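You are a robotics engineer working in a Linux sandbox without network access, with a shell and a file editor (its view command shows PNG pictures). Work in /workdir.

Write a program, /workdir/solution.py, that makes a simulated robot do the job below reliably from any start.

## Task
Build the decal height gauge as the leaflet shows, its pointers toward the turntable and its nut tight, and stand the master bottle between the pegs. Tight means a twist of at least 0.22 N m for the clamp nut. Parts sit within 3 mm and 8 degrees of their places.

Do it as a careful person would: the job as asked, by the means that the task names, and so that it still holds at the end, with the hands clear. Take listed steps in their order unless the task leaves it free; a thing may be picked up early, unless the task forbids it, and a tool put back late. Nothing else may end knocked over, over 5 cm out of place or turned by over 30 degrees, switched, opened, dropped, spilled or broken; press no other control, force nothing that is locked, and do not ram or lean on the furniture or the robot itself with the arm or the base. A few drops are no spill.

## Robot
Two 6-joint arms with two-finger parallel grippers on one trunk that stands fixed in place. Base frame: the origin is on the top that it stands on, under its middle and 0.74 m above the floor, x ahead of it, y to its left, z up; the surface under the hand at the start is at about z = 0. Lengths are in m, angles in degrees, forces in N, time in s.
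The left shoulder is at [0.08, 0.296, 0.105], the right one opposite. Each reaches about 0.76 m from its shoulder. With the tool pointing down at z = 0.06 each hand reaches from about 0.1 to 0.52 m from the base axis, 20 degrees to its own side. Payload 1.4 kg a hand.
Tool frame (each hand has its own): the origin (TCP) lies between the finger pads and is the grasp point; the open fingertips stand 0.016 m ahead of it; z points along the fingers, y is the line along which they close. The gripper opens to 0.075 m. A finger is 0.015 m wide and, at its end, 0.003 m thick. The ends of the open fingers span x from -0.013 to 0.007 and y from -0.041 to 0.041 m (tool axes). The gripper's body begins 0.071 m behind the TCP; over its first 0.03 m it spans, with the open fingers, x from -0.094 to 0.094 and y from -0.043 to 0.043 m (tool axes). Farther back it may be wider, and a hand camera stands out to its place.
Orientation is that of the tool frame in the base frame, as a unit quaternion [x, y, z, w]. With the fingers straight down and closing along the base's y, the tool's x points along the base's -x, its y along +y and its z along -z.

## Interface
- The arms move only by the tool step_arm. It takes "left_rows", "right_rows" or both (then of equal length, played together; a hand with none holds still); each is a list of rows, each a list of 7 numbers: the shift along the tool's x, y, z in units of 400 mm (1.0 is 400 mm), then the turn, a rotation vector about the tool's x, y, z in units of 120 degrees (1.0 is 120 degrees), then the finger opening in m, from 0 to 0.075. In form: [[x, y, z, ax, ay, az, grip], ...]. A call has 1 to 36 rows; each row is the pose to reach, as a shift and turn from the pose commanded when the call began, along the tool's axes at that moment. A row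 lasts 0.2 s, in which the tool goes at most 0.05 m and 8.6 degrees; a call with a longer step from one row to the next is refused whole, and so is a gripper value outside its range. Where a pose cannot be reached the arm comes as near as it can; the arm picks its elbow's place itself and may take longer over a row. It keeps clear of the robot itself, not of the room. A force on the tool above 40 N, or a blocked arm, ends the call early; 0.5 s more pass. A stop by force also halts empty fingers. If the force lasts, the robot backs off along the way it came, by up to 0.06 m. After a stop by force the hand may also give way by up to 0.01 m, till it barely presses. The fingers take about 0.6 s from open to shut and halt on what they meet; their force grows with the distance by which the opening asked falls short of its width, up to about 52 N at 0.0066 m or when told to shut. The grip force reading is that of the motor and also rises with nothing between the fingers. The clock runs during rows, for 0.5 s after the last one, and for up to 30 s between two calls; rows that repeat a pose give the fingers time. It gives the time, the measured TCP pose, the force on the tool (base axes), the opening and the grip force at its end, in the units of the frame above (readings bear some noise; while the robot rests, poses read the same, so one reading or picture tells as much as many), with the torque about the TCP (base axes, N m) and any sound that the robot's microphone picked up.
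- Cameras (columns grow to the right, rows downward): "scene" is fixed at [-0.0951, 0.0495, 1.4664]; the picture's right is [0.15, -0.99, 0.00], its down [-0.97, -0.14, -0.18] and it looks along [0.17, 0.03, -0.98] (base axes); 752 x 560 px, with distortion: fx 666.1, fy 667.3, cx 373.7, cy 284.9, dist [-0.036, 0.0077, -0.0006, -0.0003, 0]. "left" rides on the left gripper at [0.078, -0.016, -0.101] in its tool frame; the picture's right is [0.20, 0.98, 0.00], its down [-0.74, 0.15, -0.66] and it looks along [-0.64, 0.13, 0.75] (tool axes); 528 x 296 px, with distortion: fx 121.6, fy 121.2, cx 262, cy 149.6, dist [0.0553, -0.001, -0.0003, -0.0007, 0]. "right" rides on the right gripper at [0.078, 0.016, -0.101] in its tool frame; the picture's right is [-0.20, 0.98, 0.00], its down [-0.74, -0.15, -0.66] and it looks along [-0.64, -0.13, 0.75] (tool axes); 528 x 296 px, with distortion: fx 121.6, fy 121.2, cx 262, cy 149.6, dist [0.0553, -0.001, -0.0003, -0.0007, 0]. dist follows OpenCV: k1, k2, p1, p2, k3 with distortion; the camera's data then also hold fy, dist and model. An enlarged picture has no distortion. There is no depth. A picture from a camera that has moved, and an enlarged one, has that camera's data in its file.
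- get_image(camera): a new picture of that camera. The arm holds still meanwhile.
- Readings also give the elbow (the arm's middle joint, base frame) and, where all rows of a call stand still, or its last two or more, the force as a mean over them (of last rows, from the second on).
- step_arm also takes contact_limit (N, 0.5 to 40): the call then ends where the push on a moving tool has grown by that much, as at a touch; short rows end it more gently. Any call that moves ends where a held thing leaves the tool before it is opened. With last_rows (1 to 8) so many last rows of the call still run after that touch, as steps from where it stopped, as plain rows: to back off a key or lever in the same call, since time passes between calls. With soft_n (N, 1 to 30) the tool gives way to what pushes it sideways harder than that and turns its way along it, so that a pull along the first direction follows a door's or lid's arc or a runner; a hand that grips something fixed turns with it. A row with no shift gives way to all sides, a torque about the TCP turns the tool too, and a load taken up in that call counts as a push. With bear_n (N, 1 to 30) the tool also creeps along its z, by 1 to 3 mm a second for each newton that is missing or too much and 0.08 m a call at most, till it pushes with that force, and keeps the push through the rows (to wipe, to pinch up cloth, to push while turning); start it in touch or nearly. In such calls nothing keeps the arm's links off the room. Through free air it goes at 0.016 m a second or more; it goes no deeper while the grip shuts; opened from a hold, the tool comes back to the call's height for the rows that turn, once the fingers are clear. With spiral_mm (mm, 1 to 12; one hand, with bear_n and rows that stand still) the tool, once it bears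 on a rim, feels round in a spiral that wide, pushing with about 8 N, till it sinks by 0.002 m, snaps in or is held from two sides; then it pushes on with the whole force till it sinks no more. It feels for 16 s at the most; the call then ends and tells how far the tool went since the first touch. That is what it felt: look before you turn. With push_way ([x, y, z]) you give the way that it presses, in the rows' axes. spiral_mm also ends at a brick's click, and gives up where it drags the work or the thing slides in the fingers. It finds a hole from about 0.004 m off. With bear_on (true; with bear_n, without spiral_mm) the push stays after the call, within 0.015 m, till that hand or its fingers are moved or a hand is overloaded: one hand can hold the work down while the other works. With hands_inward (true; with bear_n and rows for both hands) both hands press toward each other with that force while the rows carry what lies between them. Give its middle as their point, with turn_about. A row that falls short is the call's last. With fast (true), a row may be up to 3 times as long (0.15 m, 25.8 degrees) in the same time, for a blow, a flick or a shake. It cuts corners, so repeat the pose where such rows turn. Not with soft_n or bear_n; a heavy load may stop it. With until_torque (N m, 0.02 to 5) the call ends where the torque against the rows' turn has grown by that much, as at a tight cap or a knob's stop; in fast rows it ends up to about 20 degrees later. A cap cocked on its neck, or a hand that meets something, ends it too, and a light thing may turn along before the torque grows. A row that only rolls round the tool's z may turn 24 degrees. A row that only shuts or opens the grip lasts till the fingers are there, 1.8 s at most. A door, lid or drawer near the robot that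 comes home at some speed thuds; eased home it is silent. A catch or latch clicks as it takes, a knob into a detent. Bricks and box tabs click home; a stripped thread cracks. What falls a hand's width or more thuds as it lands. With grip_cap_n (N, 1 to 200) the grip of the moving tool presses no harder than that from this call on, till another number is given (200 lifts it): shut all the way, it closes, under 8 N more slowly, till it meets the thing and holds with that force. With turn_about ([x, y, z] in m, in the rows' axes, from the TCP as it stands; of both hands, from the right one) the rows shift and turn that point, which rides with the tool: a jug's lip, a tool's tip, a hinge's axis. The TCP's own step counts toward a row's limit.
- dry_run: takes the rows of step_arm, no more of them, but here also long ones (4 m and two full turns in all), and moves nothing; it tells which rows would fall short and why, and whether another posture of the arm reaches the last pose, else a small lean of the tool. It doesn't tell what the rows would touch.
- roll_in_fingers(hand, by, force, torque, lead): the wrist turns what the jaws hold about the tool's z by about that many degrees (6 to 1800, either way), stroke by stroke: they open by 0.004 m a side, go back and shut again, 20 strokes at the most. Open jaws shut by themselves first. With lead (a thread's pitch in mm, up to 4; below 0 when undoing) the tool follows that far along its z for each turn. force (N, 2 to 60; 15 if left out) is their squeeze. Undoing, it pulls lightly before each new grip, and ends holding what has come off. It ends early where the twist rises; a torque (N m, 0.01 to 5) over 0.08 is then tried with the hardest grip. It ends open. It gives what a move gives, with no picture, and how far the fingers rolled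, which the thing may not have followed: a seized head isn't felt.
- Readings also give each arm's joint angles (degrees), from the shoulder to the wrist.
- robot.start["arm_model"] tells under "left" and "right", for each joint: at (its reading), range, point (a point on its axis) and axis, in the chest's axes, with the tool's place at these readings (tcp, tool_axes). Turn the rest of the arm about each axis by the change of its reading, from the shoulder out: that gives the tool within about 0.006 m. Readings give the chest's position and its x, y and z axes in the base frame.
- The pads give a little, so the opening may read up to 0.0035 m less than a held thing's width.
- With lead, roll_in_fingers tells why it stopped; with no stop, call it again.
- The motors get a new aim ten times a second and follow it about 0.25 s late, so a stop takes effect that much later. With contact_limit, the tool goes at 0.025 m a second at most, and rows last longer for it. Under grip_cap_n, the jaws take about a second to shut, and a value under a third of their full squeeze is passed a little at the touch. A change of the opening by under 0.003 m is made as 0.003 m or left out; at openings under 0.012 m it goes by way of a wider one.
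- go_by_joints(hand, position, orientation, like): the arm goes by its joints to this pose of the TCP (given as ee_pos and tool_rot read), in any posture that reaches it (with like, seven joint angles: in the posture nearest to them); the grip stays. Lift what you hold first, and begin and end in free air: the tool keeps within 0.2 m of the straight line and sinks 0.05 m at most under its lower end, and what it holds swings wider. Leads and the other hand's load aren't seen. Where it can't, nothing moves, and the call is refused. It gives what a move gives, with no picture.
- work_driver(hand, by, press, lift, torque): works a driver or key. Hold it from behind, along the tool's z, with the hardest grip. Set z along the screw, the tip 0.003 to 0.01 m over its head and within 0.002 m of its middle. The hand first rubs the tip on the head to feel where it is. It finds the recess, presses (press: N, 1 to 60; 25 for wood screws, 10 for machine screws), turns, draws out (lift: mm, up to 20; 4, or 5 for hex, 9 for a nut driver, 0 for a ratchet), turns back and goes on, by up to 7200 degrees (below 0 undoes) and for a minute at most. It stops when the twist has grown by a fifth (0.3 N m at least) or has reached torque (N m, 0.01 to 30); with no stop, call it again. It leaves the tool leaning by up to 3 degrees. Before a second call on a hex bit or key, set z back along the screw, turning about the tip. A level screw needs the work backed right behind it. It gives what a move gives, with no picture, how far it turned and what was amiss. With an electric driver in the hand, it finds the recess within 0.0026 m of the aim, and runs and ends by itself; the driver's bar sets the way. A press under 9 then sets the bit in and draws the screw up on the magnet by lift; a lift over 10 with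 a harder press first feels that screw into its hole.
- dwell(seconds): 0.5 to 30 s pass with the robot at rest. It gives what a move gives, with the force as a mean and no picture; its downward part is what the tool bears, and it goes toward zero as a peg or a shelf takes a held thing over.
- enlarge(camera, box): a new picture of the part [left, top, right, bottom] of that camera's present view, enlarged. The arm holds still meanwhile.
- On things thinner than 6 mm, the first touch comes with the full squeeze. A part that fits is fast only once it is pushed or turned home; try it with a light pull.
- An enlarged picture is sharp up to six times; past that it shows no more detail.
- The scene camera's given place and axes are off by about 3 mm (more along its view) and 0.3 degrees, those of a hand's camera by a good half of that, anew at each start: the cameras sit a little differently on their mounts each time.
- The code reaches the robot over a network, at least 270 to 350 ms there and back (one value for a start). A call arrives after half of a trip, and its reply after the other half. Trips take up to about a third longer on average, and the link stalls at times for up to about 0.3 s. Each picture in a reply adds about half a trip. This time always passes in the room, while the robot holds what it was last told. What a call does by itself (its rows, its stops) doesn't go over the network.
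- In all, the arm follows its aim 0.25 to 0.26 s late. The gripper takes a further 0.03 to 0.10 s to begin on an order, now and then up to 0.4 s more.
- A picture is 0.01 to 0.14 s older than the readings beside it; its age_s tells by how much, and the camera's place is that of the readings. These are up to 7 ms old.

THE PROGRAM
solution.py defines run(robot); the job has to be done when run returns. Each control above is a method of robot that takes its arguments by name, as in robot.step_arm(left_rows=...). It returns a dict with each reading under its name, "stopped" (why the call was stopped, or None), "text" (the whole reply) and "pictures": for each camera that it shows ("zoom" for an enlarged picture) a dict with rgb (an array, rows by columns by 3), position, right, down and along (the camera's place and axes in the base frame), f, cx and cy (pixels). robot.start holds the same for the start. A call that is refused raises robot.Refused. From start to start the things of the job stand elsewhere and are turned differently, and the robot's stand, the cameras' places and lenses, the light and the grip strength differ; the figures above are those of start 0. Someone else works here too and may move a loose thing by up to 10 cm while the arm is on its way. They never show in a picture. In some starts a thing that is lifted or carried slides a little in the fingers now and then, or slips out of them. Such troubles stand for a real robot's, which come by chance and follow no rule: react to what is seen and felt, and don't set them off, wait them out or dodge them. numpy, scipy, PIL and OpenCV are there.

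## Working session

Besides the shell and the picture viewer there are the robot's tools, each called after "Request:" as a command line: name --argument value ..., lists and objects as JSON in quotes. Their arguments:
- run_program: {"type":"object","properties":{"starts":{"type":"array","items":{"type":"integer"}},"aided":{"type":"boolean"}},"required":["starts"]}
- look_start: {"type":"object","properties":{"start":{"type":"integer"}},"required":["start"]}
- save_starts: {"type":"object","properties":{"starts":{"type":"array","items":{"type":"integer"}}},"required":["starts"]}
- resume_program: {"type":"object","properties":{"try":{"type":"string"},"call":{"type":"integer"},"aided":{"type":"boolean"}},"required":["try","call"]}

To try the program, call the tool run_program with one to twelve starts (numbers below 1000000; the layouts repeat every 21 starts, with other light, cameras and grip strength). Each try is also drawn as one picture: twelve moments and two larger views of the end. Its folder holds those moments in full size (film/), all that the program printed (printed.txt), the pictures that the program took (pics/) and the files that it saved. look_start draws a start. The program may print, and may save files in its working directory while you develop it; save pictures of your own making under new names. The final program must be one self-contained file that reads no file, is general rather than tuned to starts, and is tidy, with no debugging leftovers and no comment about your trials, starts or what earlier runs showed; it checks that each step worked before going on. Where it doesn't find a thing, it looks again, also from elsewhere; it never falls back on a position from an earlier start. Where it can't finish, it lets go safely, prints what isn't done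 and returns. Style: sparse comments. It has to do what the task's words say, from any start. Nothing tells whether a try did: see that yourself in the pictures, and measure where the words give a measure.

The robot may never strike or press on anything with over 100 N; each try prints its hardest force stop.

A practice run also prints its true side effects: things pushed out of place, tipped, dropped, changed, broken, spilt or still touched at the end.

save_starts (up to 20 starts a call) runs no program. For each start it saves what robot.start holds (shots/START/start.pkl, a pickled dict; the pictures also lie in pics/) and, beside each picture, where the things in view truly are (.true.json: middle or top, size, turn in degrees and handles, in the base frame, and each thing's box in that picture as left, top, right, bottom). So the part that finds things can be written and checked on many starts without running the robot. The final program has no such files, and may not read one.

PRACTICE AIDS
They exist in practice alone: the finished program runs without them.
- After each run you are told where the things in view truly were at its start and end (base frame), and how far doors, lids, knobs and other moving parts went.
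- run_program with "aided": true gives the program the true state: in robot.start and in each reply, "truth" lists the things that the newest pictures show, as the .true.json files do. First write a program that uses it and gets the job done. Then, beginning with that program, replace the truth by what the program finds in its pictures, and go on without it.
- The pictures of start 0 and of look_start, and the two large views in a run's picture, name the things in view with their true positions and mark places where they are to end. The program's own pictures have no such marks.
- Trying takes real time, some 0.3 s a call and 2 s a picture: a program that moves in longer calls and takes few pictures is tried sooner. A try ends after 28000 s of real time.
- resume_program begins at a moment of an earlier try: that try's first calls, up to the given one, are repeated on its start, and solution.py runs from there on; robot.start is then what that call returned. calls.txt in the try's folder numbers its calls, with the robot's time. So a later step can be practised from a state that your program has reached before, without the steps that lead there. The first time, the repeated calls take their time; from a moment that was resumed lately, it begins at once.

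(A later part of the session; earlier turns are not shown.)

Request:
run_program --starts '[123,1047,1040,1039,1010,1049,1048,1043,1045,1044,1004,1058]' --aided true

```text
start 123: the program ran to its end; ended at 653 s after 144 calls; force stops 0; side effects: none; picture: runs/033_start123/film.png
truly, at the start (base frame, m): bronze bush middle [0.034, -0.076, 0.011], turned 30.0 degrees; thrust bearing middle [0.208, 0.092, 0.006], turned 36.0 degrees; centring peg middle [-0.016, 0.2, 0.017], turned -45.0 degrees; centring peg middle [0.016, 0.168, 0.017], turned -45.0 degrees; centring peg middle [0.048, 0.136, 0.017], turned -45.0 degrees; centring peg middle [0.08, 0.104, 0.017], turned -45.0 degrees; square column middle [0.429, -0.116, 0.103], turned 111.0 degrees; yellow spacer middle [0.225, -0.338, 0.008], turned -159.0 degrees; yellow pointer middle [0.349, -0.304, 0.006], turned -116.0 degrees; green spacer middle [0.55, -0.246, 0.014], turned -19.0 degrees; green pointer middle [0.506, -0.345, 0.006], turned 158.0 degrees; orange spacer middle [0.363, -0.481, 0.023], turned -118.0 degrees; orange pointer middle [0.315, -0.229, 0.006], turned -142.0 degrees; purple spacer middle [0.182, -0.312, 0.01], turned -65.0 degrees; purple pointer middle [0.408, -0.334, 0.006], turned 43.0 degrees; thick washer middle [0.135, -0.433, 0.005], turned 85.0 degrees
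truly, at the end (base frame, m): bronze bush middle [0.034, -0.076, 0.011], turned 30.0 degrees; thrust bearing middle [0.208, 0.092, 0.006], turned 36.0 degrees; centring peg middle [-0.016, 0.2, 0.017], turned -45.0 degrees; centring peg middle [0.016, 0.168, 0.017], turned -45.0 degrees; centring peg middle [0.048, 0.136, 0.017], turned -45.0 degrees; centring peg middle [0.08, 0.104, 0.017], turned -45.0 degrees; square column middle [0.429, -0.116, 0.103], turned 111.0 degrees; yellow spacer middle [0.225, -0.338, 0.008], turned -159.0 degrees; yellow pointer middle [0.349, -0.304, 0.006], turned -116.0 degrees; green spacer middle [0.55, -0.246, 0.014], turned -19.0 degrees; green pointer middle [0.506, -0.345, 0.006], turned 158.0 degrees; orange spacer middle [0.363, -0.481, 0.023], turned -118.0 degrees; orange pointer middle [0.315, -0.229, 0.006], turned -142.0 degrees; purple spacer middle [0.182, -0.312, 0.01], turned -65.0 degrees; purple pointer middle [0.408, -0.334, 0.006], turned 43.0 degrees; master bottle middle [0.301, -0.023, 0.104], turned 11.0 degrees
the right arm was stopped on its way
the right arm was stopped on its way
the hand met something over the bush
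the right arm was stopped on its way
the right arm was stopped on its way
the hand met something over the bush
the right arm was stopped on its way
the right arm was stopped on its way
the right arm was stopped on its way
the right arm was stopped on its way
the right arm was stopped on its way
the right arm was stopped on its way
the right arm was stopped on its way
the right arm was stopped on its way
the right arm was stopped on its way
the right arm was stopped on its way
Defeat('the bush could not be fitted')

start 1047: the program ran to its end; ended at 650 s after 174 calls; force stops 0; side effects: none; picture: runs/033_start1047/film.png
truly, at the start (base frame, m): bronze bush middle [0.034, -0.076, 0.011], turned 30.0 degrees; turntable cross middle [-0.193, 0.019, 0.007], turned 153.0 degrees; centring peg middle [-0.016, 0.2, 0.017], turned -45.0 degrees; centring peg middle [0.016, 0.168, 0.017], turned -45.0 degrees; centring peg middle [0.048, 0.136, 0.017], turned -45.0 degrees; centring peg middle [0.08, 0.104, 0.017], turned -45.0 degrees; square column middle [0.429, -0.116, 0.103], turned 111.0 degrees; yellow spacer middle [0.225, -0.338, 0.008], turned -159.0 degrees; yellow pointer middle [0.349, -0.304, 0.006], turned -116.0 degrees; green spacer middle [0.55, -0.246, 0.014], turned -19.0 degrees; green pointer middle [0.506, -0.345, 0.006], turned 158.0 degrees; orange spacer middle [0.363, -0.481, 0.023], turned -118.0 degrees; orange pointer middle [0.315, -0.229, 0.006], turned -142.0 degrees; purple spacer middle [0.182, -0.312, 0.01], turned -65.0 degrees; purple pointer middle [0.408, -0.334, 0.006], turned 43.0 degrees; thick washer middle [0.135, -0.433, 0.005], turned 85.0 degrees
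truly, at the end (base frame, m): bronze bush middle [0.034, -0.076, 0.011], turned 30.0 degrees; thrust bearing middle [0.208, 0.092, 0.006], turned 36.0 degrees; turntable cross middle [-0.193, 0.019, 0.007], turned 153.0 degrees; centring peg middle [-0.016, 0.2, 0.017], turned -45.0 degrees; centring peg middle [0.016, 0.168, 0.017], turned -45.0 degrees; centring peg middle [0.048, 0.136, 0.017], turned -45.0 degrees; centring peg middle [0.08, 0.104, 0.017], turned -45.0 degrees; square column middle [0.429, -0.116, 0.103], turned 111.0 degrees; yellow spacer middle [0.225, -0.338, 0.008], turned -159.0 degrees; yellow pointer middle [0.349, -0.304, 0.006], turned -116.0 degrees; green spacer middle [0.55, -0.246, 0.014], turned -19.0 degrees; green pointer middle [0.506, -0.345, 0.006], turned 158.0 degrees; orange spacer middle [0.363, -0.481, 0.023], turned -118.0 degrees; orange pointer middle [0.315, -0.229, 0.006], turned -142.0 degrees; purple spacer middle [0.182, -0.312, 0.01], turned -65.0 degrees; purple pointer middle [0.408, -0.334, 0.006], turned 43.0 degrees
the hand met something over the bush
the right arm was stopped on its way
the hand met something over the bush
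the hand met something over the bush
the right arm was stopped on its way
the right arm was stopped on its way
the right arm was stopped on its way
the hand met something over the bush
the right arm was stopped on its way
the right arm was stopped on its way
the right arm was stopped on its way
the hand met something over the bush
the hand met something over the bush
the hand met something over the bush
the right arm was stopped on its way
the hand met something over the bush
Defeat('the bush could not be fitted')

start 1040: the program ran to its end; ended at 1942 s after 876 calls; force stops 0; side effects: none; picture: runs/033_start1040/film.png
truly, at the start (base frame, m): bronze bush middle [0.043, -0.06, 0.011], turned 3.0 degrees; thrust bearing middle [0.297, 0.197, 0.006], turned 4.0 degrees; turntable cross middle [0.152, -0.125, 0.007], turned -175.0 degrees; centring peg middle [0.38, 0.203, 0.017], turned -90.0 degrees; centring peg middle [0.38, 0.158, 0.017], turned -90.0 degrees; centring peg middle [0.38, 0.113, 0.017], turned -90.0 degrees; centring peg middle [0.38, 0.068, 0.017], turned -90.0 degrees; square column middle [0.12, -0.375, 0.103], turned 174.0 degrees; yellow spacer middle [0.12, -0.567, 0.008], turned -24.0 degrees; yellow pointer middle [0.249, -0.413, 0.006], turned -164.0 degrees; green spacer middle [0.227, -0.65, 0.014], turned -105.0 degrees; green pointer middle [0.244, -0.566, 0.006], turned -168.0 degrees; orange spacer middle [0.311, -0.298, 0.023], turned -162.0 degrees; orange pointer middle [0.325, -0.345, 0.006], turned -180.0 degrees; purple spacer middle [0.437, -0.592, 0.01], turned -3.0 degrees; purple pointer middle [0.35, -0.497, 0.006], turned -167.0 degrees
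truly, at the end (base frame, m): thrust bearing middle [0.295, -0.131, 0.018], turned -42.0 degrees; turntable cross middle [0.295, -0.13, 0.03], turned 90.0 degrees; centring peg middle [0.326, -0.1, 0.04], turned -136.0 degrees; centring peg middle [0.325, -0.161, 0.039], turned -121.0 degrees; centring peg middle [0.265, -0.16, 0.039], turned -104.0 degrees; centring peg middle [0.265, -0.1, 0.039], turned -120.0 degrees; square column middle [0.295, -0.238, 0.116], turned -178.0 degrees; yellow spacer middle [0.295, -0.238, 0.045], turned 96.0 degrees; yellow pointer middle [0.294, -0.214, 0.059], turned -87.0 degrees; green spacer middle [0.294, -0.238, 0.079], turned -30.0 degrees; green pointer middle [0.294, -0.214, 0.099], turned -86.0 degrees; orange spacer middle [0.295, -0.239, 0.128], turned -159.0 degrees; orange pointer middle [0.295, -0.214, 0.156], turned -89.0 degrees; purple spacer middle [0.295, -0.238, 0.172], turned 42.0 degrees; purple pointer middle [0.296, -0.214, 0.188], turned -92.0 degrees; thick washer middle [0.296, -0.238, 0.198], turned 177.0 degrees
the left arm was stopped on its way
the column does not go home
nut tightened; the motors read 0.52 N m
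DONE

start 1039: the program ran to its end; ended at 1722 s after 743 calls; force stops 0; side effects: none; picture: runs/033_start1039/film.png
truly, at the start (base frame, m): bronze bush middle [0.702, 0.286, 0.011], turned -4.0 degrees; thrust bearing middle [0.718, 0.213, 0.006], turned 130.0 degrees; turntable cross middle [0.604, 0.48, 0.007], turned -156.0 degrees; centring peg middle [0.768, 0.401, 0.014], turned 169.0 degrees; centring peg middle [0.663, 0.338, 0.017], turned -135.0 degrees; centring peg middle [0.631, 0.306, 0.017], turned -135.0 degrees; centring peg middle [0.599, 0.274, 0.017], turned -135.0 degrees; square column middle [0.48, 0.423, 0.01], turned 35.0 degrees; yellow spacer middle [0.207, 0.206, 0.008], turned 148.0 degrees; yellow pointer middle [0.164, 0.019, 0.006], turned 133.0 degrees; green spacer middle [0.476, 0.033, 0.014], turned 32.0 degrees; green pointer middle [0.182, -0.175, 0.006], turned 152.0 degrees; orange spacer middle [0.083, -0.063, 0.023], turned 31.0 degrees; orange pointer middle [0.249, 0.013, 0.006], turned 146.0 degrees; purple spacer middle [0.041, -0.092, 0.01], turned 34.0 degrees; purple pointer middle [0.137, -0.035, 0.006], turned 121.0 degrees
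truly, at the end (base frame, m): bronze bush middle [0.4, 0.194, 0.023], turned -13.0 degrees; thrust bearing middle [0.399, 0.194, 0.018], turned 130.0 degrees; turntable cross middle [0.4, 0.194, 0.03], turned 136.0 degrees; centring peg middle [0.443, 0.194, 0.039], turned -148.0 degrees; centring peg middle [0.399, 0.236, 0.039], turned -146.0 degrees; centring peg middle [0.358, 0.192, 0.039], turned -148.0 degrees; square column middle [0.323, 0.118, 0.116], turned 48.0 degrees; yellow spacer middle [0.324, 0.118, 0.045], turned 152.0 degrees; yellow pointer middle [0.34, 0.136, 0.059], turned -133.0 degrees; green spacer middle [0.324, 0.117, 0.079], turned 34.0 degrees; green pointer middle [0.34, 0.136, 0.099], turned -133.0 degrees; orange spacer middle [0.324, 0.118, 0.128], turned -27.0 degrees; orange pointer middle [0.34, 0.136, 0.156], turned -134.0 degrees; purple spacer middle [0.324, 0.118, 0.172], turned -41.0 degrees; purple pointer middle [0.341, 0.135, 0.188], turned -137.0 degrees; thick washer middle [0.323, 0.118, 0.198], turned -161.0 degrees
nut tightened; the motors read 0.62 N m
the left arm was stopped on its way
DONE

start 1010: the program ran to its end; ended at 1863 s after 754 calls; force stops 0; side effects: none; picture: runs/033_start1010/film.png
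truly, at the start (base frame, m): bronze bush middle [0.516, 0.138, 0.011], turned 173.0 degrees; thrust bearing middle [0.482, 0.391, 0.006], turned -72.0 degrees; turntable cross middle [0.769, 0.151, 0.007], turned 67.0 degrees; centring peg middle [0.695, 0.369, 0.017], turned -135.0 degrees; centring peg middle [0.663, 0.338, 0.017], turned -135.0 degrees; centring peg middle [0.631, 0.306, 0.017], turned -135.0 degrees; centring peg middle [0.599, 0.274, 0.017], turned -135.0 degrees; square column middle [0.28, -0.181, 0.103], turned -100.0 degrees; yellow spacer middle [0.264, 0.087, 0.008], turned -137.0 degrees; yellow pointer middle [0.193, 0.011, 0.006], turned 123.0 degrees; green spacer middle [0.215, -0.194, 0.014], turned 134.0 degrees; green pointer middle [0.076, -0.13, 0.006], turned 139.0 degrees; orange spacer middle [0.075, 0.059, 0.023], turned 147.0 degrees; orange pointer middle [0.263, 0.018, 0.006], turned 133.0 degrees; purple spacer middle [0.462, 0.015, 0.01], turned 120.0 degrees; purple pointer middle [0.126, -0.044, 0.006], turned 169.0 degrees
truly, at the end (base frame, m): bronze bush middle [0.4, 0.195, 0.023], turned -166.0 degrees; thrust bearing middle [0.4, 0.194, 0.018], turned -103.0 degrees; turntable cross middle [0.401, 0.195, 0.03], turned 44.0 degrees; centring peg middle [0.444, 0.193, 0.039], turned -151.0 degrees; centring peg middle [0.358, 0.195, 0.039], turned -152.0 degrees; centring peg middle [0.402, 0.237, 0.039], turned -150.0 degrees; square column middle [0.323, 0.118, 0.116], turned -43.0 degrees; yellow spacer middle [0.323, 0.118, 0.045], turned -132.0 degrees; yellow pointer middle [0.339, 0.137, 0.059], turned -131.0 degrees; green spacer middle [0.324, 0.118, 0.079], turned -178.0 degrees; green pointer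 middle [0.34, 0.136, 0.099], turned -133.0 degrees; orange spacer middle [0.324, 0.118, 0.128], turned 45.0 degrees; orange pointer middle [0.34, 0.136, 0.156], turned -134.0 degrees; purple spacer middle [0.323, 0.118, 0.172], turned 119.0 degrees; purple pointer middle [0.341, 0.135, 0.188], turned -137.0 degrees; thick washer middle [0.324, 0.118, 0.198], turned 174.0 degrees
the column does not go home
nut tightened; the motors read 0.57 N m
DONE

start 1049: the program ran to its end; ended at 344 s after 206 calls; force stops 0; side effects: none; picture: runs/033_start1049/film.png
truly, at the start (base frame, m): bronze bush middle [0.246, 0.267, 0.011], turned -3.0 degrees; thrust bearing middle [0.685, 0.197, 0.006], turned 98.0 degrees; turntable cross middle [0.548, 0.446, 0.007], turned -57.0 degrees; centring peg middle [0.701, 0.478, 0.014], turned -11.0 degrees; centring peg middle [0.663, 0.338, 0.017], turned -135.0 degrees; centring peg middle [0.631, 0.306, 0.017], turned -135.0 degrees; centring peg middle [0.531, 0.213, 0.007], turned 114.0 degrees; square column middle [0.504, 0.206, 0.103], turned -138.0 degrees; yellow spacer middle [0.243, -0.206, 0.008], turned -94.0 degrees; yellow pointer middle [0.145, 0.034, 0.006], turned 142.0 degrees; green spacer middle [-0.016, -0.084, 0.014], turned -48.0 degrees; green pointer middle [0.165, -0.169, 0.006], turned 115.0 degrees; orange spacer middle [0.176, 0.118, 0.023], turned 41.0 degrees; orange pointer middle [0.243, 0.035, 0.006], turned 112.0 degrees; purple spacer middle [0.011, 0.149, 0.01], turned 45.0 degrees; purple pointer middle [0.197, -0.102, 0.006], turned 117.0 degrees
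truly, at the end (base frame, m): bronze bush middle [0.4, 0.194, 0.023], turned -48.0 degrees; thrust bearing middle [0.4, 0.194, 0.018], turned 114.0 degrees; turntable cross middle [0.401, 0.194, 0.03], turned -45.0 degrees; centring peg middle [0.701, 0.478, 0.014], turned -11.0 degrees; centring peg middle [0.663, 0.338, 0.017], turned -135.0 degrees; centring peg middle [0.631, 0.306, 0.017], turned -135.0 degrees; square column middle [0.504, 0.206, 0.103], turned -138.0 degrees; yellow spacer middle [0.243, -0.206, 0.008], turned -94.0 degrees; yellow pointer middle [0.145, 0.034, 0.006], turned 142.0 degrees; green spacer middle [-0.016, -0.084, 0.014], turned -48.0 degrees; green pointer middle [0.165, -0.169, 0.006], turned 115.0 degrees; orange spacer middle [0.176, 0.118, 0.023], turned 41.0 degrees; orange pointer middle [0.243, 0.035, 0.006], turned 112.0 degrees; purple spacer middle [0.011, 0.149, 0.01], turned 45.0 degrees; purple pointer middle [0.197, -0.102, 0.006], turned 117.0 degrees; thick washer middle [0.33, -0.137, 0.005], turned 78.0 degrees
the left arm was stopped on its way
no hand can take the peg 1 to its seat
no hand can take the peg 1 to its seat
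no hand can take the peg 1 to its seat
no hand can take the peg 1 to its seat
no hand can take the peg 1 to its seat
no hand can take the peg 1 to its seat
no hand can take the peg 1 to its seat
no hand can take the peg 1 to its seat
no hand can take the peg 1 to its seat
no hand can take the peg 1 to its seat
no hand can take the peg 1 to its seat
no hand can take the peg 1 to its seat
no hand can take the peg 1 to its seat
no hand can take the peg 1 to its seat
no hand can take the peg 1 to its seat
no hand can take the peg 1 to its seat
Defeat('the peg 1 could not be fitted')

start 1048: the program ran to its end; ended at 1579 s after 689 calls; force stops 0; side effects: none; picture: runs/033_start1048/film.png
truly, at the start (base frame, m): bronze bush middle [0.385, -0.178, 0.011], turned -107.0 degrees; thrust bearing middle [0.426, -0.007, 0.006], turned -118.0 degrees; turntable cross middle [0.525, 0.056, 0.007], turned -81.0 degrees; centring peg middle [0.38, 0.203, 0.017], turned -90.0 degrees; centring peg middle [0.38, 0.158, 0.017], turned -90.0 degrees; centring peg middle [0.38, 0.113, 0.017], turned -90.0 degrees; centring peg middle [0.38, 0.068, 0.017], turned -90.0 degrees; square column middle [0.481, -0.507, 0.103], turned 29.0 degrees; yellow spacer middle [0.465, -0.24, 0.008], turned -7.0 degrees; yellow pointer middle [0.225, -0.318, 0.006], turned 156.0 degrees; green spacer middle [0.322, -0.298, 0.014], turned 157.0 degrees; green pointer middle [0.24, -0.418, 0.006], turned 177.0 degrees; orange spacer middle [0.183, -0.121, 0.023], turned -25.0 degrees; orange pointer middle [0.341, -0.355, 0.006], turned -177.0 degrees; purple spacer middle [0.483, -0.428, 0.01], turned -10.0 degrees; purple pointer middle [0.273, -0.495, 0.006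], turned 148.0 degrees
truly, at the end (base frame, m): thrust bearing middle [0.295, -0.13, 0.018], turned -133.0 degrees; turntable cross middle [0.296, -0.129, 0.03], turned 180.0 degrees; centring peg middle [0.266, -0.1, 0.039], turned -135.0 degrees; centring peg middle [0.326, -0.1, 0.039], turned -135.0 degrees; centring peg middle [0.327, -0.16, 0.039], turned -106.0 degrees; centring peg middle [0.266, -0.16, 0.039], turned -106.0 degrees; square column middle [0.295, -0.238, 0.116], turned 93.0 degrees; yellow spacer middle [0.295, -0.238, 0.045], turned -54.0 degrees; yellow pointer middle [0.293, -0.214, 0.059], turned -87.0 degrees; green spacer middle [0.295, -0.238, 0.079], turned 98.0 degrees; green pointer middle [0.294, -0.214, 0.099], turned -88.0 degrees; orange spacer middle [0.295, -0.237, 0.128], turned -98.0 degrees; orange pointer middle [0.295, -0.213, 0.156], turned -89.0 degrees; purple spacer middle [0.295, -0.238, 0.172], turned 19.0 degrees; purple pointer middle [0.296, -0.214, 0.188], turned -92.0 degrees; thick washer middle [0.295, -0.238, 0.198], turned 63.0 degrees
nut tightened; the motors read 0.57 N m
DONE

start 1043: the program ran to its end; ended at 409 s after 261 calls; force stops 0; side effects: none; picture: runs/033_start1043/film.png
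truly, at the start (base frame, m): bronze bush middle [0.227, 0.466, 0.011], turned -110.0 degrees; thrust bearing middle [0.502, 0.628, 0.006], turned 105.0 degrees; turntable cross middle [0.201, 0.621, 0.007], turned -113.0 degrees; centring peg middle [0.38, 0.603, 0.017], turned -90.0 degrees; centring peg middle [0.38, 0.558, 0.017], turned -90.0 degrees; centring peg middle [0.38, 0.513, 0.017], turned -90.0 degrees; centring peg middle [0.438, 0.366, 0.014], turned -133.0 degrees; square column middle [0.211, 0.124, 0.103], turned -132.0 degrees; yellow spacer middle [0.089, 0.104, 0.008], turned -30.0 degrees; yellow pointer middle [0.342, -0.012, 0.006], turned -161.0 degrees; green spacer middle [0.243, 0.407, 0.014], turned -31.0 degrees; green pointer middle [0.416, -0.144, 0.006], turned 151.0 degrees; orange spacer middle [0.207, -0.147, 0.023], turned 94.0 degrees; orange pointer middle [0.299, 0.069, 0.006], turned -173.0 degrees; purple spacer middle [0.13, 0.217, 0.01], turned 155.0 degrees; purple pointer middle [0.213, -0.012, 0.006], turned -8.0 degrees
truly, at the end (base frame, m): bronze bush middle [0.295, 0.27, 0.023], turned -152.0 degrees; thrust bearing middle [0.295, 0.27, 0.018], turned 46.0 degrees; turntable cross middle [0.295, 0.271, 0.03], turned -179.0 degrees; centring peg middle [0.38, 0.603, 0.017], turned -90.0 degrees; centring peg middle [0.38, 0.558, 0.017], turned -90.0 degrees; centring peg middle [0.38, 0.513, 0.017], turned -90.0 degrees; centring peg middle [0.265, 0.3, 0.039], turned -148.0 degrees; square column middle [0.211, 0.124, 0.103], turned -132.0 degrees; yellow spacer middle [0.089, 0.104, 0.008], turned -30.0 degrees; yellow pointer middle [0.342, -0.012, 0.006], turned -161.0 degrees; green spacer middle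 [0.243, 0.407, 0.014], turned -31.0 degrees; green pointer middle [0.416, -0.144, 0.006], turned 151.0 degrees; orange spacer middle [0.207, -0.147, 0.023], turned 94.0 degrees; orange pointer middle [0.299, 0.069, 0.006], turned -173.0 degrees; purple spacer middle [0.13, 0.217, 0.01], turned 155.0 degrees; purple pointer middle [0.213, -0.012, 0.006], turned -8.0 degrees
no hand can take the peg 2 to its seat
no hand can take the peg 2 to its seat
no hand can take the peg 2 to its seat
no hand can take the peg 2 to its seat
no hand can take the peg 2 to its seat
no hand can take the peg 2 to its seat
no hand can take the peg 2 to its seat
no hand can take the peg 2 to its seat
no hand can take the peg 2 to its seat
no hand can take the peg 2 to its seat
no hand can take the peg 2 to its seat
no hand can take the peg 2 to its seat
no hand can take the peg 2 to its seat
no hand can take the peg 2 to its seat
no hand can take the peg 2 to its seat
Defeat('the peg 2 could not be fitted')

start 1045: the program ran to its end; ended at 1550 s after 641 calls; force stops 0; side effects: none; picture: runs/033_start1045/film.png
truly, at the start (base frame, m): bronze bush middle [0.293, 0.141, 0.011], turned -34.0 degrees; thrust bearing middle [0.503, 0.08, 0.006], turned 96.0 degrees; turntable cross middle [0.199, 0.121, 0.007], turned -68.0 degrees; centring peg middle [0.414, 0.263, 0.014], turned -72.0 degrees; centring peg middle [0.38, 0.158, 0.017], turned -90.0 degrees; centring peg middle [0.38, 0.113, 0.017], turned -90.0 degrees; centring peg middle [0.38, 0.068, 0.017], turned -90.0 degrees; yellow spacer middle [0.136, -0.497, 0.008], turned -68.0 degrees; yellow pointer middle [0.317, -0.416, 0.006], turned -174.0 degrees; green spacer middle [0.289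, -0.329, 0.014], turned 162.0 degrees; green pointer middle [0.29, -0.575, 0.006], turned 16.0 degrees; orange spacer middle [0.119, -0.17, 0.023], turned -168.0 degrees; orange pointer middle [0.43, -0.244, 0.006], turned -173.0 degrees; purple spacer middle [0.366, -0.515, 0.01], turned 104.0 degrees; purple pointer middle [0.292, -0.498, 0.006], turned -157.0 degrees; thick washer middle [0.058, -0.484, 0.005], turned 151.0 degrees
truly, at the end (base frame, m): thrust bearing middle [0.296, -0.131, 0.018], turned 123.0 degrees; turntable cross middle [0.295, -0.13, 0.03], turned -178.0 degrees; centring peg middle [0.325, -0.1, 0.039], turned -131.0 degrees; centring peg middle [0.265, -0.161, 0.039], turned -122.0 degrees; centring peg middle [0.265, -0.101, 0.039], turned -119.0 degrees; centring peg middle [0.327, -0.16, 0.039], turned -106.0 degrees; square column middle [0.295, -0.238, 0.116], turned 2.0 degrees; yellow pointer middle [0.294, -0.214, 0.059], turned -89.0 degrees; green pointer middle [0.294, -0.214, 0.099], turned -88.0 degrees; orange spacer middle [0.295, -0.238, 0.128], turned -121.0 degrees; orange pointer middle [0.295, -0.214, 0.156], turned -90.0 degrees; purple spacer middle [0.295, -0.238, 0.172], turned 149.0 degrees; purple pointer middle [0.296, -0.214, 0.188], turned -92.0 degrees; thick washer middle [0.295, -0.238, 0.198], turned -48.0 degrees; master bottle middle [0.296, -0.13, 0.141], turned 73.0 degrees; clamp nut middle [0.295, -0.238, 0.213], turned -89.0 degrees
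nut tightened; the motors read 0.57 N m
DONE

start 1044: the program ran to its end; ended at 1651 s after 656 calls; force stops 0; side effects: none; picture: runs/033_start1044/film.png
truly, at the start (base frame, m): bronze bush middle [0.243, 0.499, 0.011], turned -118.0 degrees; thrust bearing middle [0.551, 0.443, 0.006], turned 0.0 degrees; turntable cross middle [0.237, 0.609, 0.007], turned 62.0 degrees; centring peg middle [0.365, 0.64, 0.014], turned 116.0 degrees; centring peg middle [0.38, 0.558, 0.017], turned -90.0 degrees; centring peg middle [0.38, 0.513, 0.017], turned -90.0 degrees; centring peg middle [0.374, 0.431, 0.014], turned 54.0 degrees; square column middle [0.25, 0.396, 0.103], turned -103.0 degrees; yellow spacer middle [0.467, 0.206, 0.008], turned -84.0 degrees; yellow pointer middle [0.217, 0.064, 0.006], turned 123.0 degrees; green spacer middle [0.171, 0.248, 0.014], turned -147.0 degrees; green pointer middle [0.291, -0.018, 0.006], turned -177.0 degrees; orange spacer middle [0.229, -0.182, 0.023], turned -83.0 degrees; orange pointer middle [0.337, 0.076, 0.006], turned -179.0 degrees; purple spacer middle [0.34, -0.219, 0.01], turned -112.0 degrees; purple pointer middle [0.356, -0.108, 0.006], turned 3.0 degrees
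truly, at the end (base frame, m): bronze bush middle [0.295, 0.27, 0.023], turned -167.0 degrees; turntable cross middle [0.295, 0.271, 0.03], turned -1.0 degrees; centring peg middle [0.326, 0.3, 0.039], turned 42.0 degrees; centring peg middle [0.266, 0.301, 0.039], turned -148.0 degrees; centring peg middle [0.265, 0.241, 0.039], turned -150.0 degrees; centring peg middle [0.326, 0.24, 0.039], turned -7.0 degrees; square column middle [0.295, 0.162, 0.116], turned -88.0 degrees; yellow spacer middle [0.294, 0.162, 0.045], turned -121.0 degrees; yellow pointer middle [0.295, 0.186, 0.059], turned -90.0 degrees; green spacer middle [0.295, 0.163, 0.079], turned -164.0 degrees; green pointer middle [0.295, 0.187, 0.099], turned -90.0 degrees; orange spacer middle [0.294, 0.162, 0.128], turned -38.0 degrees; orange pointer middle [0.295, 0.187, 0.156], turned -90.0 degrees; purple spacer middle [0.295, 0.162, 0.172], turned -84.0 degrees; purple pointer middle [0.296, 0.186, 0.188], turned -93.0 degrees; thick washer middle [0.295, 0.162, 0.198], turned 135.0 degrees
nut tightened; the motors read 0.55 N m
DONE

start 1004: the program ran to its end; ended at 1483 s after 619 calls; force stops 0; side effects: none; picture: runs/033_start1004/film.png
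truly, at the start (base frame, m): bronze bush middle [0.207, 0.517, 0.011], turned -164.0 degrees; thrust bearing middle [0.27, 0.41, 0.006], turned -154.0 degrees; turntable cross middle [0.536, 0.489, 0.007], turned -24.0 degrees; centring peg middle [0.38, 0.603, 0.017], turned -90.0 degrees; centring peg middle [0.38, 0.558, 0.017], turned -90.0 degrees; centring peg middle [0.38, 0.513, 0.017], turned -90.0 degrees; centring peg middle [0.38, 0.468, 0.017], turned -90.0 degrees; square column middle [0.207, 0.198, 0.103], turned -160.0 degrees; yellow spacer middle [0.375, -0.061, 0.008], turned -5.0 degrees; yellow pointer middle [0.219, 0.038, 0.006], turned -172.0 degrees; green spacer middle [0.35, 0.416, 0.014], turned -63.0 degrees; green pointer middle [0.287, -0.123, 0.006], turned -180.0 degrees; orange spacer middle [0.127, 0.059, 0.023], turned 2.0 degrees; orange pointer middle [0.332, 0.074, 0.006], turned -162.0 degrees; purple spacer middle [0.172, -0.149, 0.01], turned 128.0 degrees; purple pointer middle [0.266, -0.058, 0.006], turned -165.0 degrees
truly, at the end (base frame, m): bronze bush middle [0.295, 0.27, 0.023], turned 134.0 degrees; thrust bearing middle [0.295, 0.27, 0.018], turned 160.0 degrees; turntable cross middle [0.295, 0.269, 0.03], turned 0.0 degrees; centring peg middle [0.265, 0.299, 0.039], turned -135.0 degrees; centring peg middle [0.325, 0.3, 0.039], turned -120.0 degrees; centring peg middle [0.265, 0.239, 0.039], turned -135.0 degrees; centring peg middle [0.325, 0.239, 0.039], turned -136.0 degrees; square column middle [0.295, 0.162, 0.116], turned -178.0 degrees; yellow pointer middle [0.294, 0.186, 0.059], turned -88.0 degrees; green spacer middle [0.295, 0.162, 0.079], turned -105.0 degrees; green pointer middle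 [0.294, 0.186, 0.099], turned -88.0 degrees; orange spacer middle [0.296, 0.162, 0.128], turned 19.0 degrees; orange pointer middle [0.295, 0.187, 0.156], turned -89.0 degrees; purple spacer middle [0.295, 0.162, 0.172], turned 173.0 degrees; purple pointer middle [0.296, 0.186, 0.188], turned -92.0 degrees; thick washer middle [0.295, 0.162, 0.198], turned 55.0 degrees
the cross did not come up
nut tightened; the motors read 0.54 N m
DONE

start 1058: the program ran to its end; ended at 881 s after 821 calls; force stops 0; side effects: none; picture: runs/033_start1058/film.png
truly, at the start (base frame, m): bronze bush middle [0.332, 0.432, 0.011], turned 38.0 degrees; thrust bearing middle [0.114, 0.502, 0.006], turned 56.0 degrees; turntable cross middle [0.179, 0.673, 0.007], turned 72.0 degrees; centring peg middle [0.28, 0.603, 0.017], turned -90.0 degrees; centring peg middle [0.28, 0.558, 0.017], turned -90.0 degrees; centring peg middle [0.28, 0.513, 0.017], turned -90.0 degrees; centring peg middle [0.28, 0.468, 0.017], turned -90.0 degrees; square column middle [-0.096, 0.178, 0.01], turned -86.0 degrees; yellow spacer middle [0.318, 0.162, 0.008], turned 125.0 degrees; yellow pointer middle [0.181, -0.013, 0.006], turned -172.0 degrees; green spacer middle [0.345, 0.231, 0.014], turned 128.0 degrees; green pointer middle [0.347, -0.151, 0.006], turned -152.0 degrees; orange spacer middle [0.378, 0.048, 0.023], turned 113.0 degrees; orange pointer middle [0.132, 0.063, 0.006], turned 167.0 degrees; purple spacer middle [0.216, 0.053, 0.01], turned -178.0 degrees; purple pointer middle [0.167, -0.088, 0.006], turned 166.0 degrees
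truly, at the end (base frame, m): bronze bush middle [0.332, 0.432, 0.011], turned 38.0 degrees; thrust bearing middle [0.114, 0.502, 0.006], turned 56.0 degrees; turntable cross middle [0.179, 0.673, 0.007], turned 72.0 degrees; centring peg middle [0.28, 0.603, 0.017], turned -90.0 degrees; centring peg middle [0.28, 0.558, 0.017], turned -90.0 degrees; centring peg middle [0.28, 0.513, 0.017], turned -90.0 degrees; centring peg middle [0.28, 0.468, 0.017], turned -90.0 degrees; square column middle [-0.096, 0.178, 0.01], turned -86.0 degrees; yellow spacer middle [0.318, 0.162, 0.008], turned 125.0 degrees; yellow pointer middle [0.181, -0.013, 0.006], turned -172.0 degrees; green spacer middle [0.345, 0.231, 0.014], turned 128.0 degrees; green pointer middle [0.347, -0.151, 0.006], turned -152.0 degrees; orange spacer middle [0.378, 0.048, 0.023], turned 113.0 degrees; orange pointer middle [0.132, 0.063, 0.006], turned 167.0 degrees; purple spacer middle [0.216, 0.053, 0.01], turned -178.0 degrees; purple pointer middle [0.167, -0.088, 0.006], turned 166.0 degrees
no hand can take the bush to its seat
no hand can take the bush to its seat
no hand can take the bush to its seat
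no hand can take the bush to its seat
no hand can take the bush to its seat
no hand can take the bush to its seat
no hand can take the bush to its seat
no hand can take the bush to its seat
no hand can take the bush to its seat
no hand can take the bush to its seat
no hand can take the bush to its seat
no hand can take the bush to its seat
no hand can take the bush to its seat
no hand can take the bush to its seat
no hand can take the bush to its seat
Defeat('the bush could not be fitted')
```

```bash
cd /workdir; ls; ls runs | tail -20; wc -l src/*; cat dev/lg.sh
```

```text
build.py
dev
pics
runs
shots
solution.py
src
start0
028_start112
028_start114
028_start116
028_start117
028_start118
028_start123
028_start126
032_start123
033_start1004
033_start1010
033_start1039
033_start1040
033_start1043
033_start1044
033_start1045
033_start1047
033_start1048
033_start1049
033_start1058
033_start123
   146 src/a_kin.py
   179 src/b_shapes.py
   341 src/c_vision.py
   207 src/d_model.py
   253 src/e_sight.py
   172 src/f_arm.py
   150 src/g_room.py
   189 src/h_plan.py
   192 src/i_job.py
   348 src/j_build.py
   135 src/k_nut.py
  2312 total
#!/bin/bash
# lg.sh run from to
awk -v a=${2:-0} -v b=${3:-99999} '$1+0>=a && $1+0<=b' runs/$1*/log.txt | sed -E 's/ +/ /g; s/ [0-9.]+s$//; s/ fing \[.*\]//; s/ droop \[[^]]*\]//; s/\[ /[/g; s/ \]/]/g; s/^ ?([0-9]+) [0-9.]+ /\1 /' | cut -c1-${4:-170}
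```

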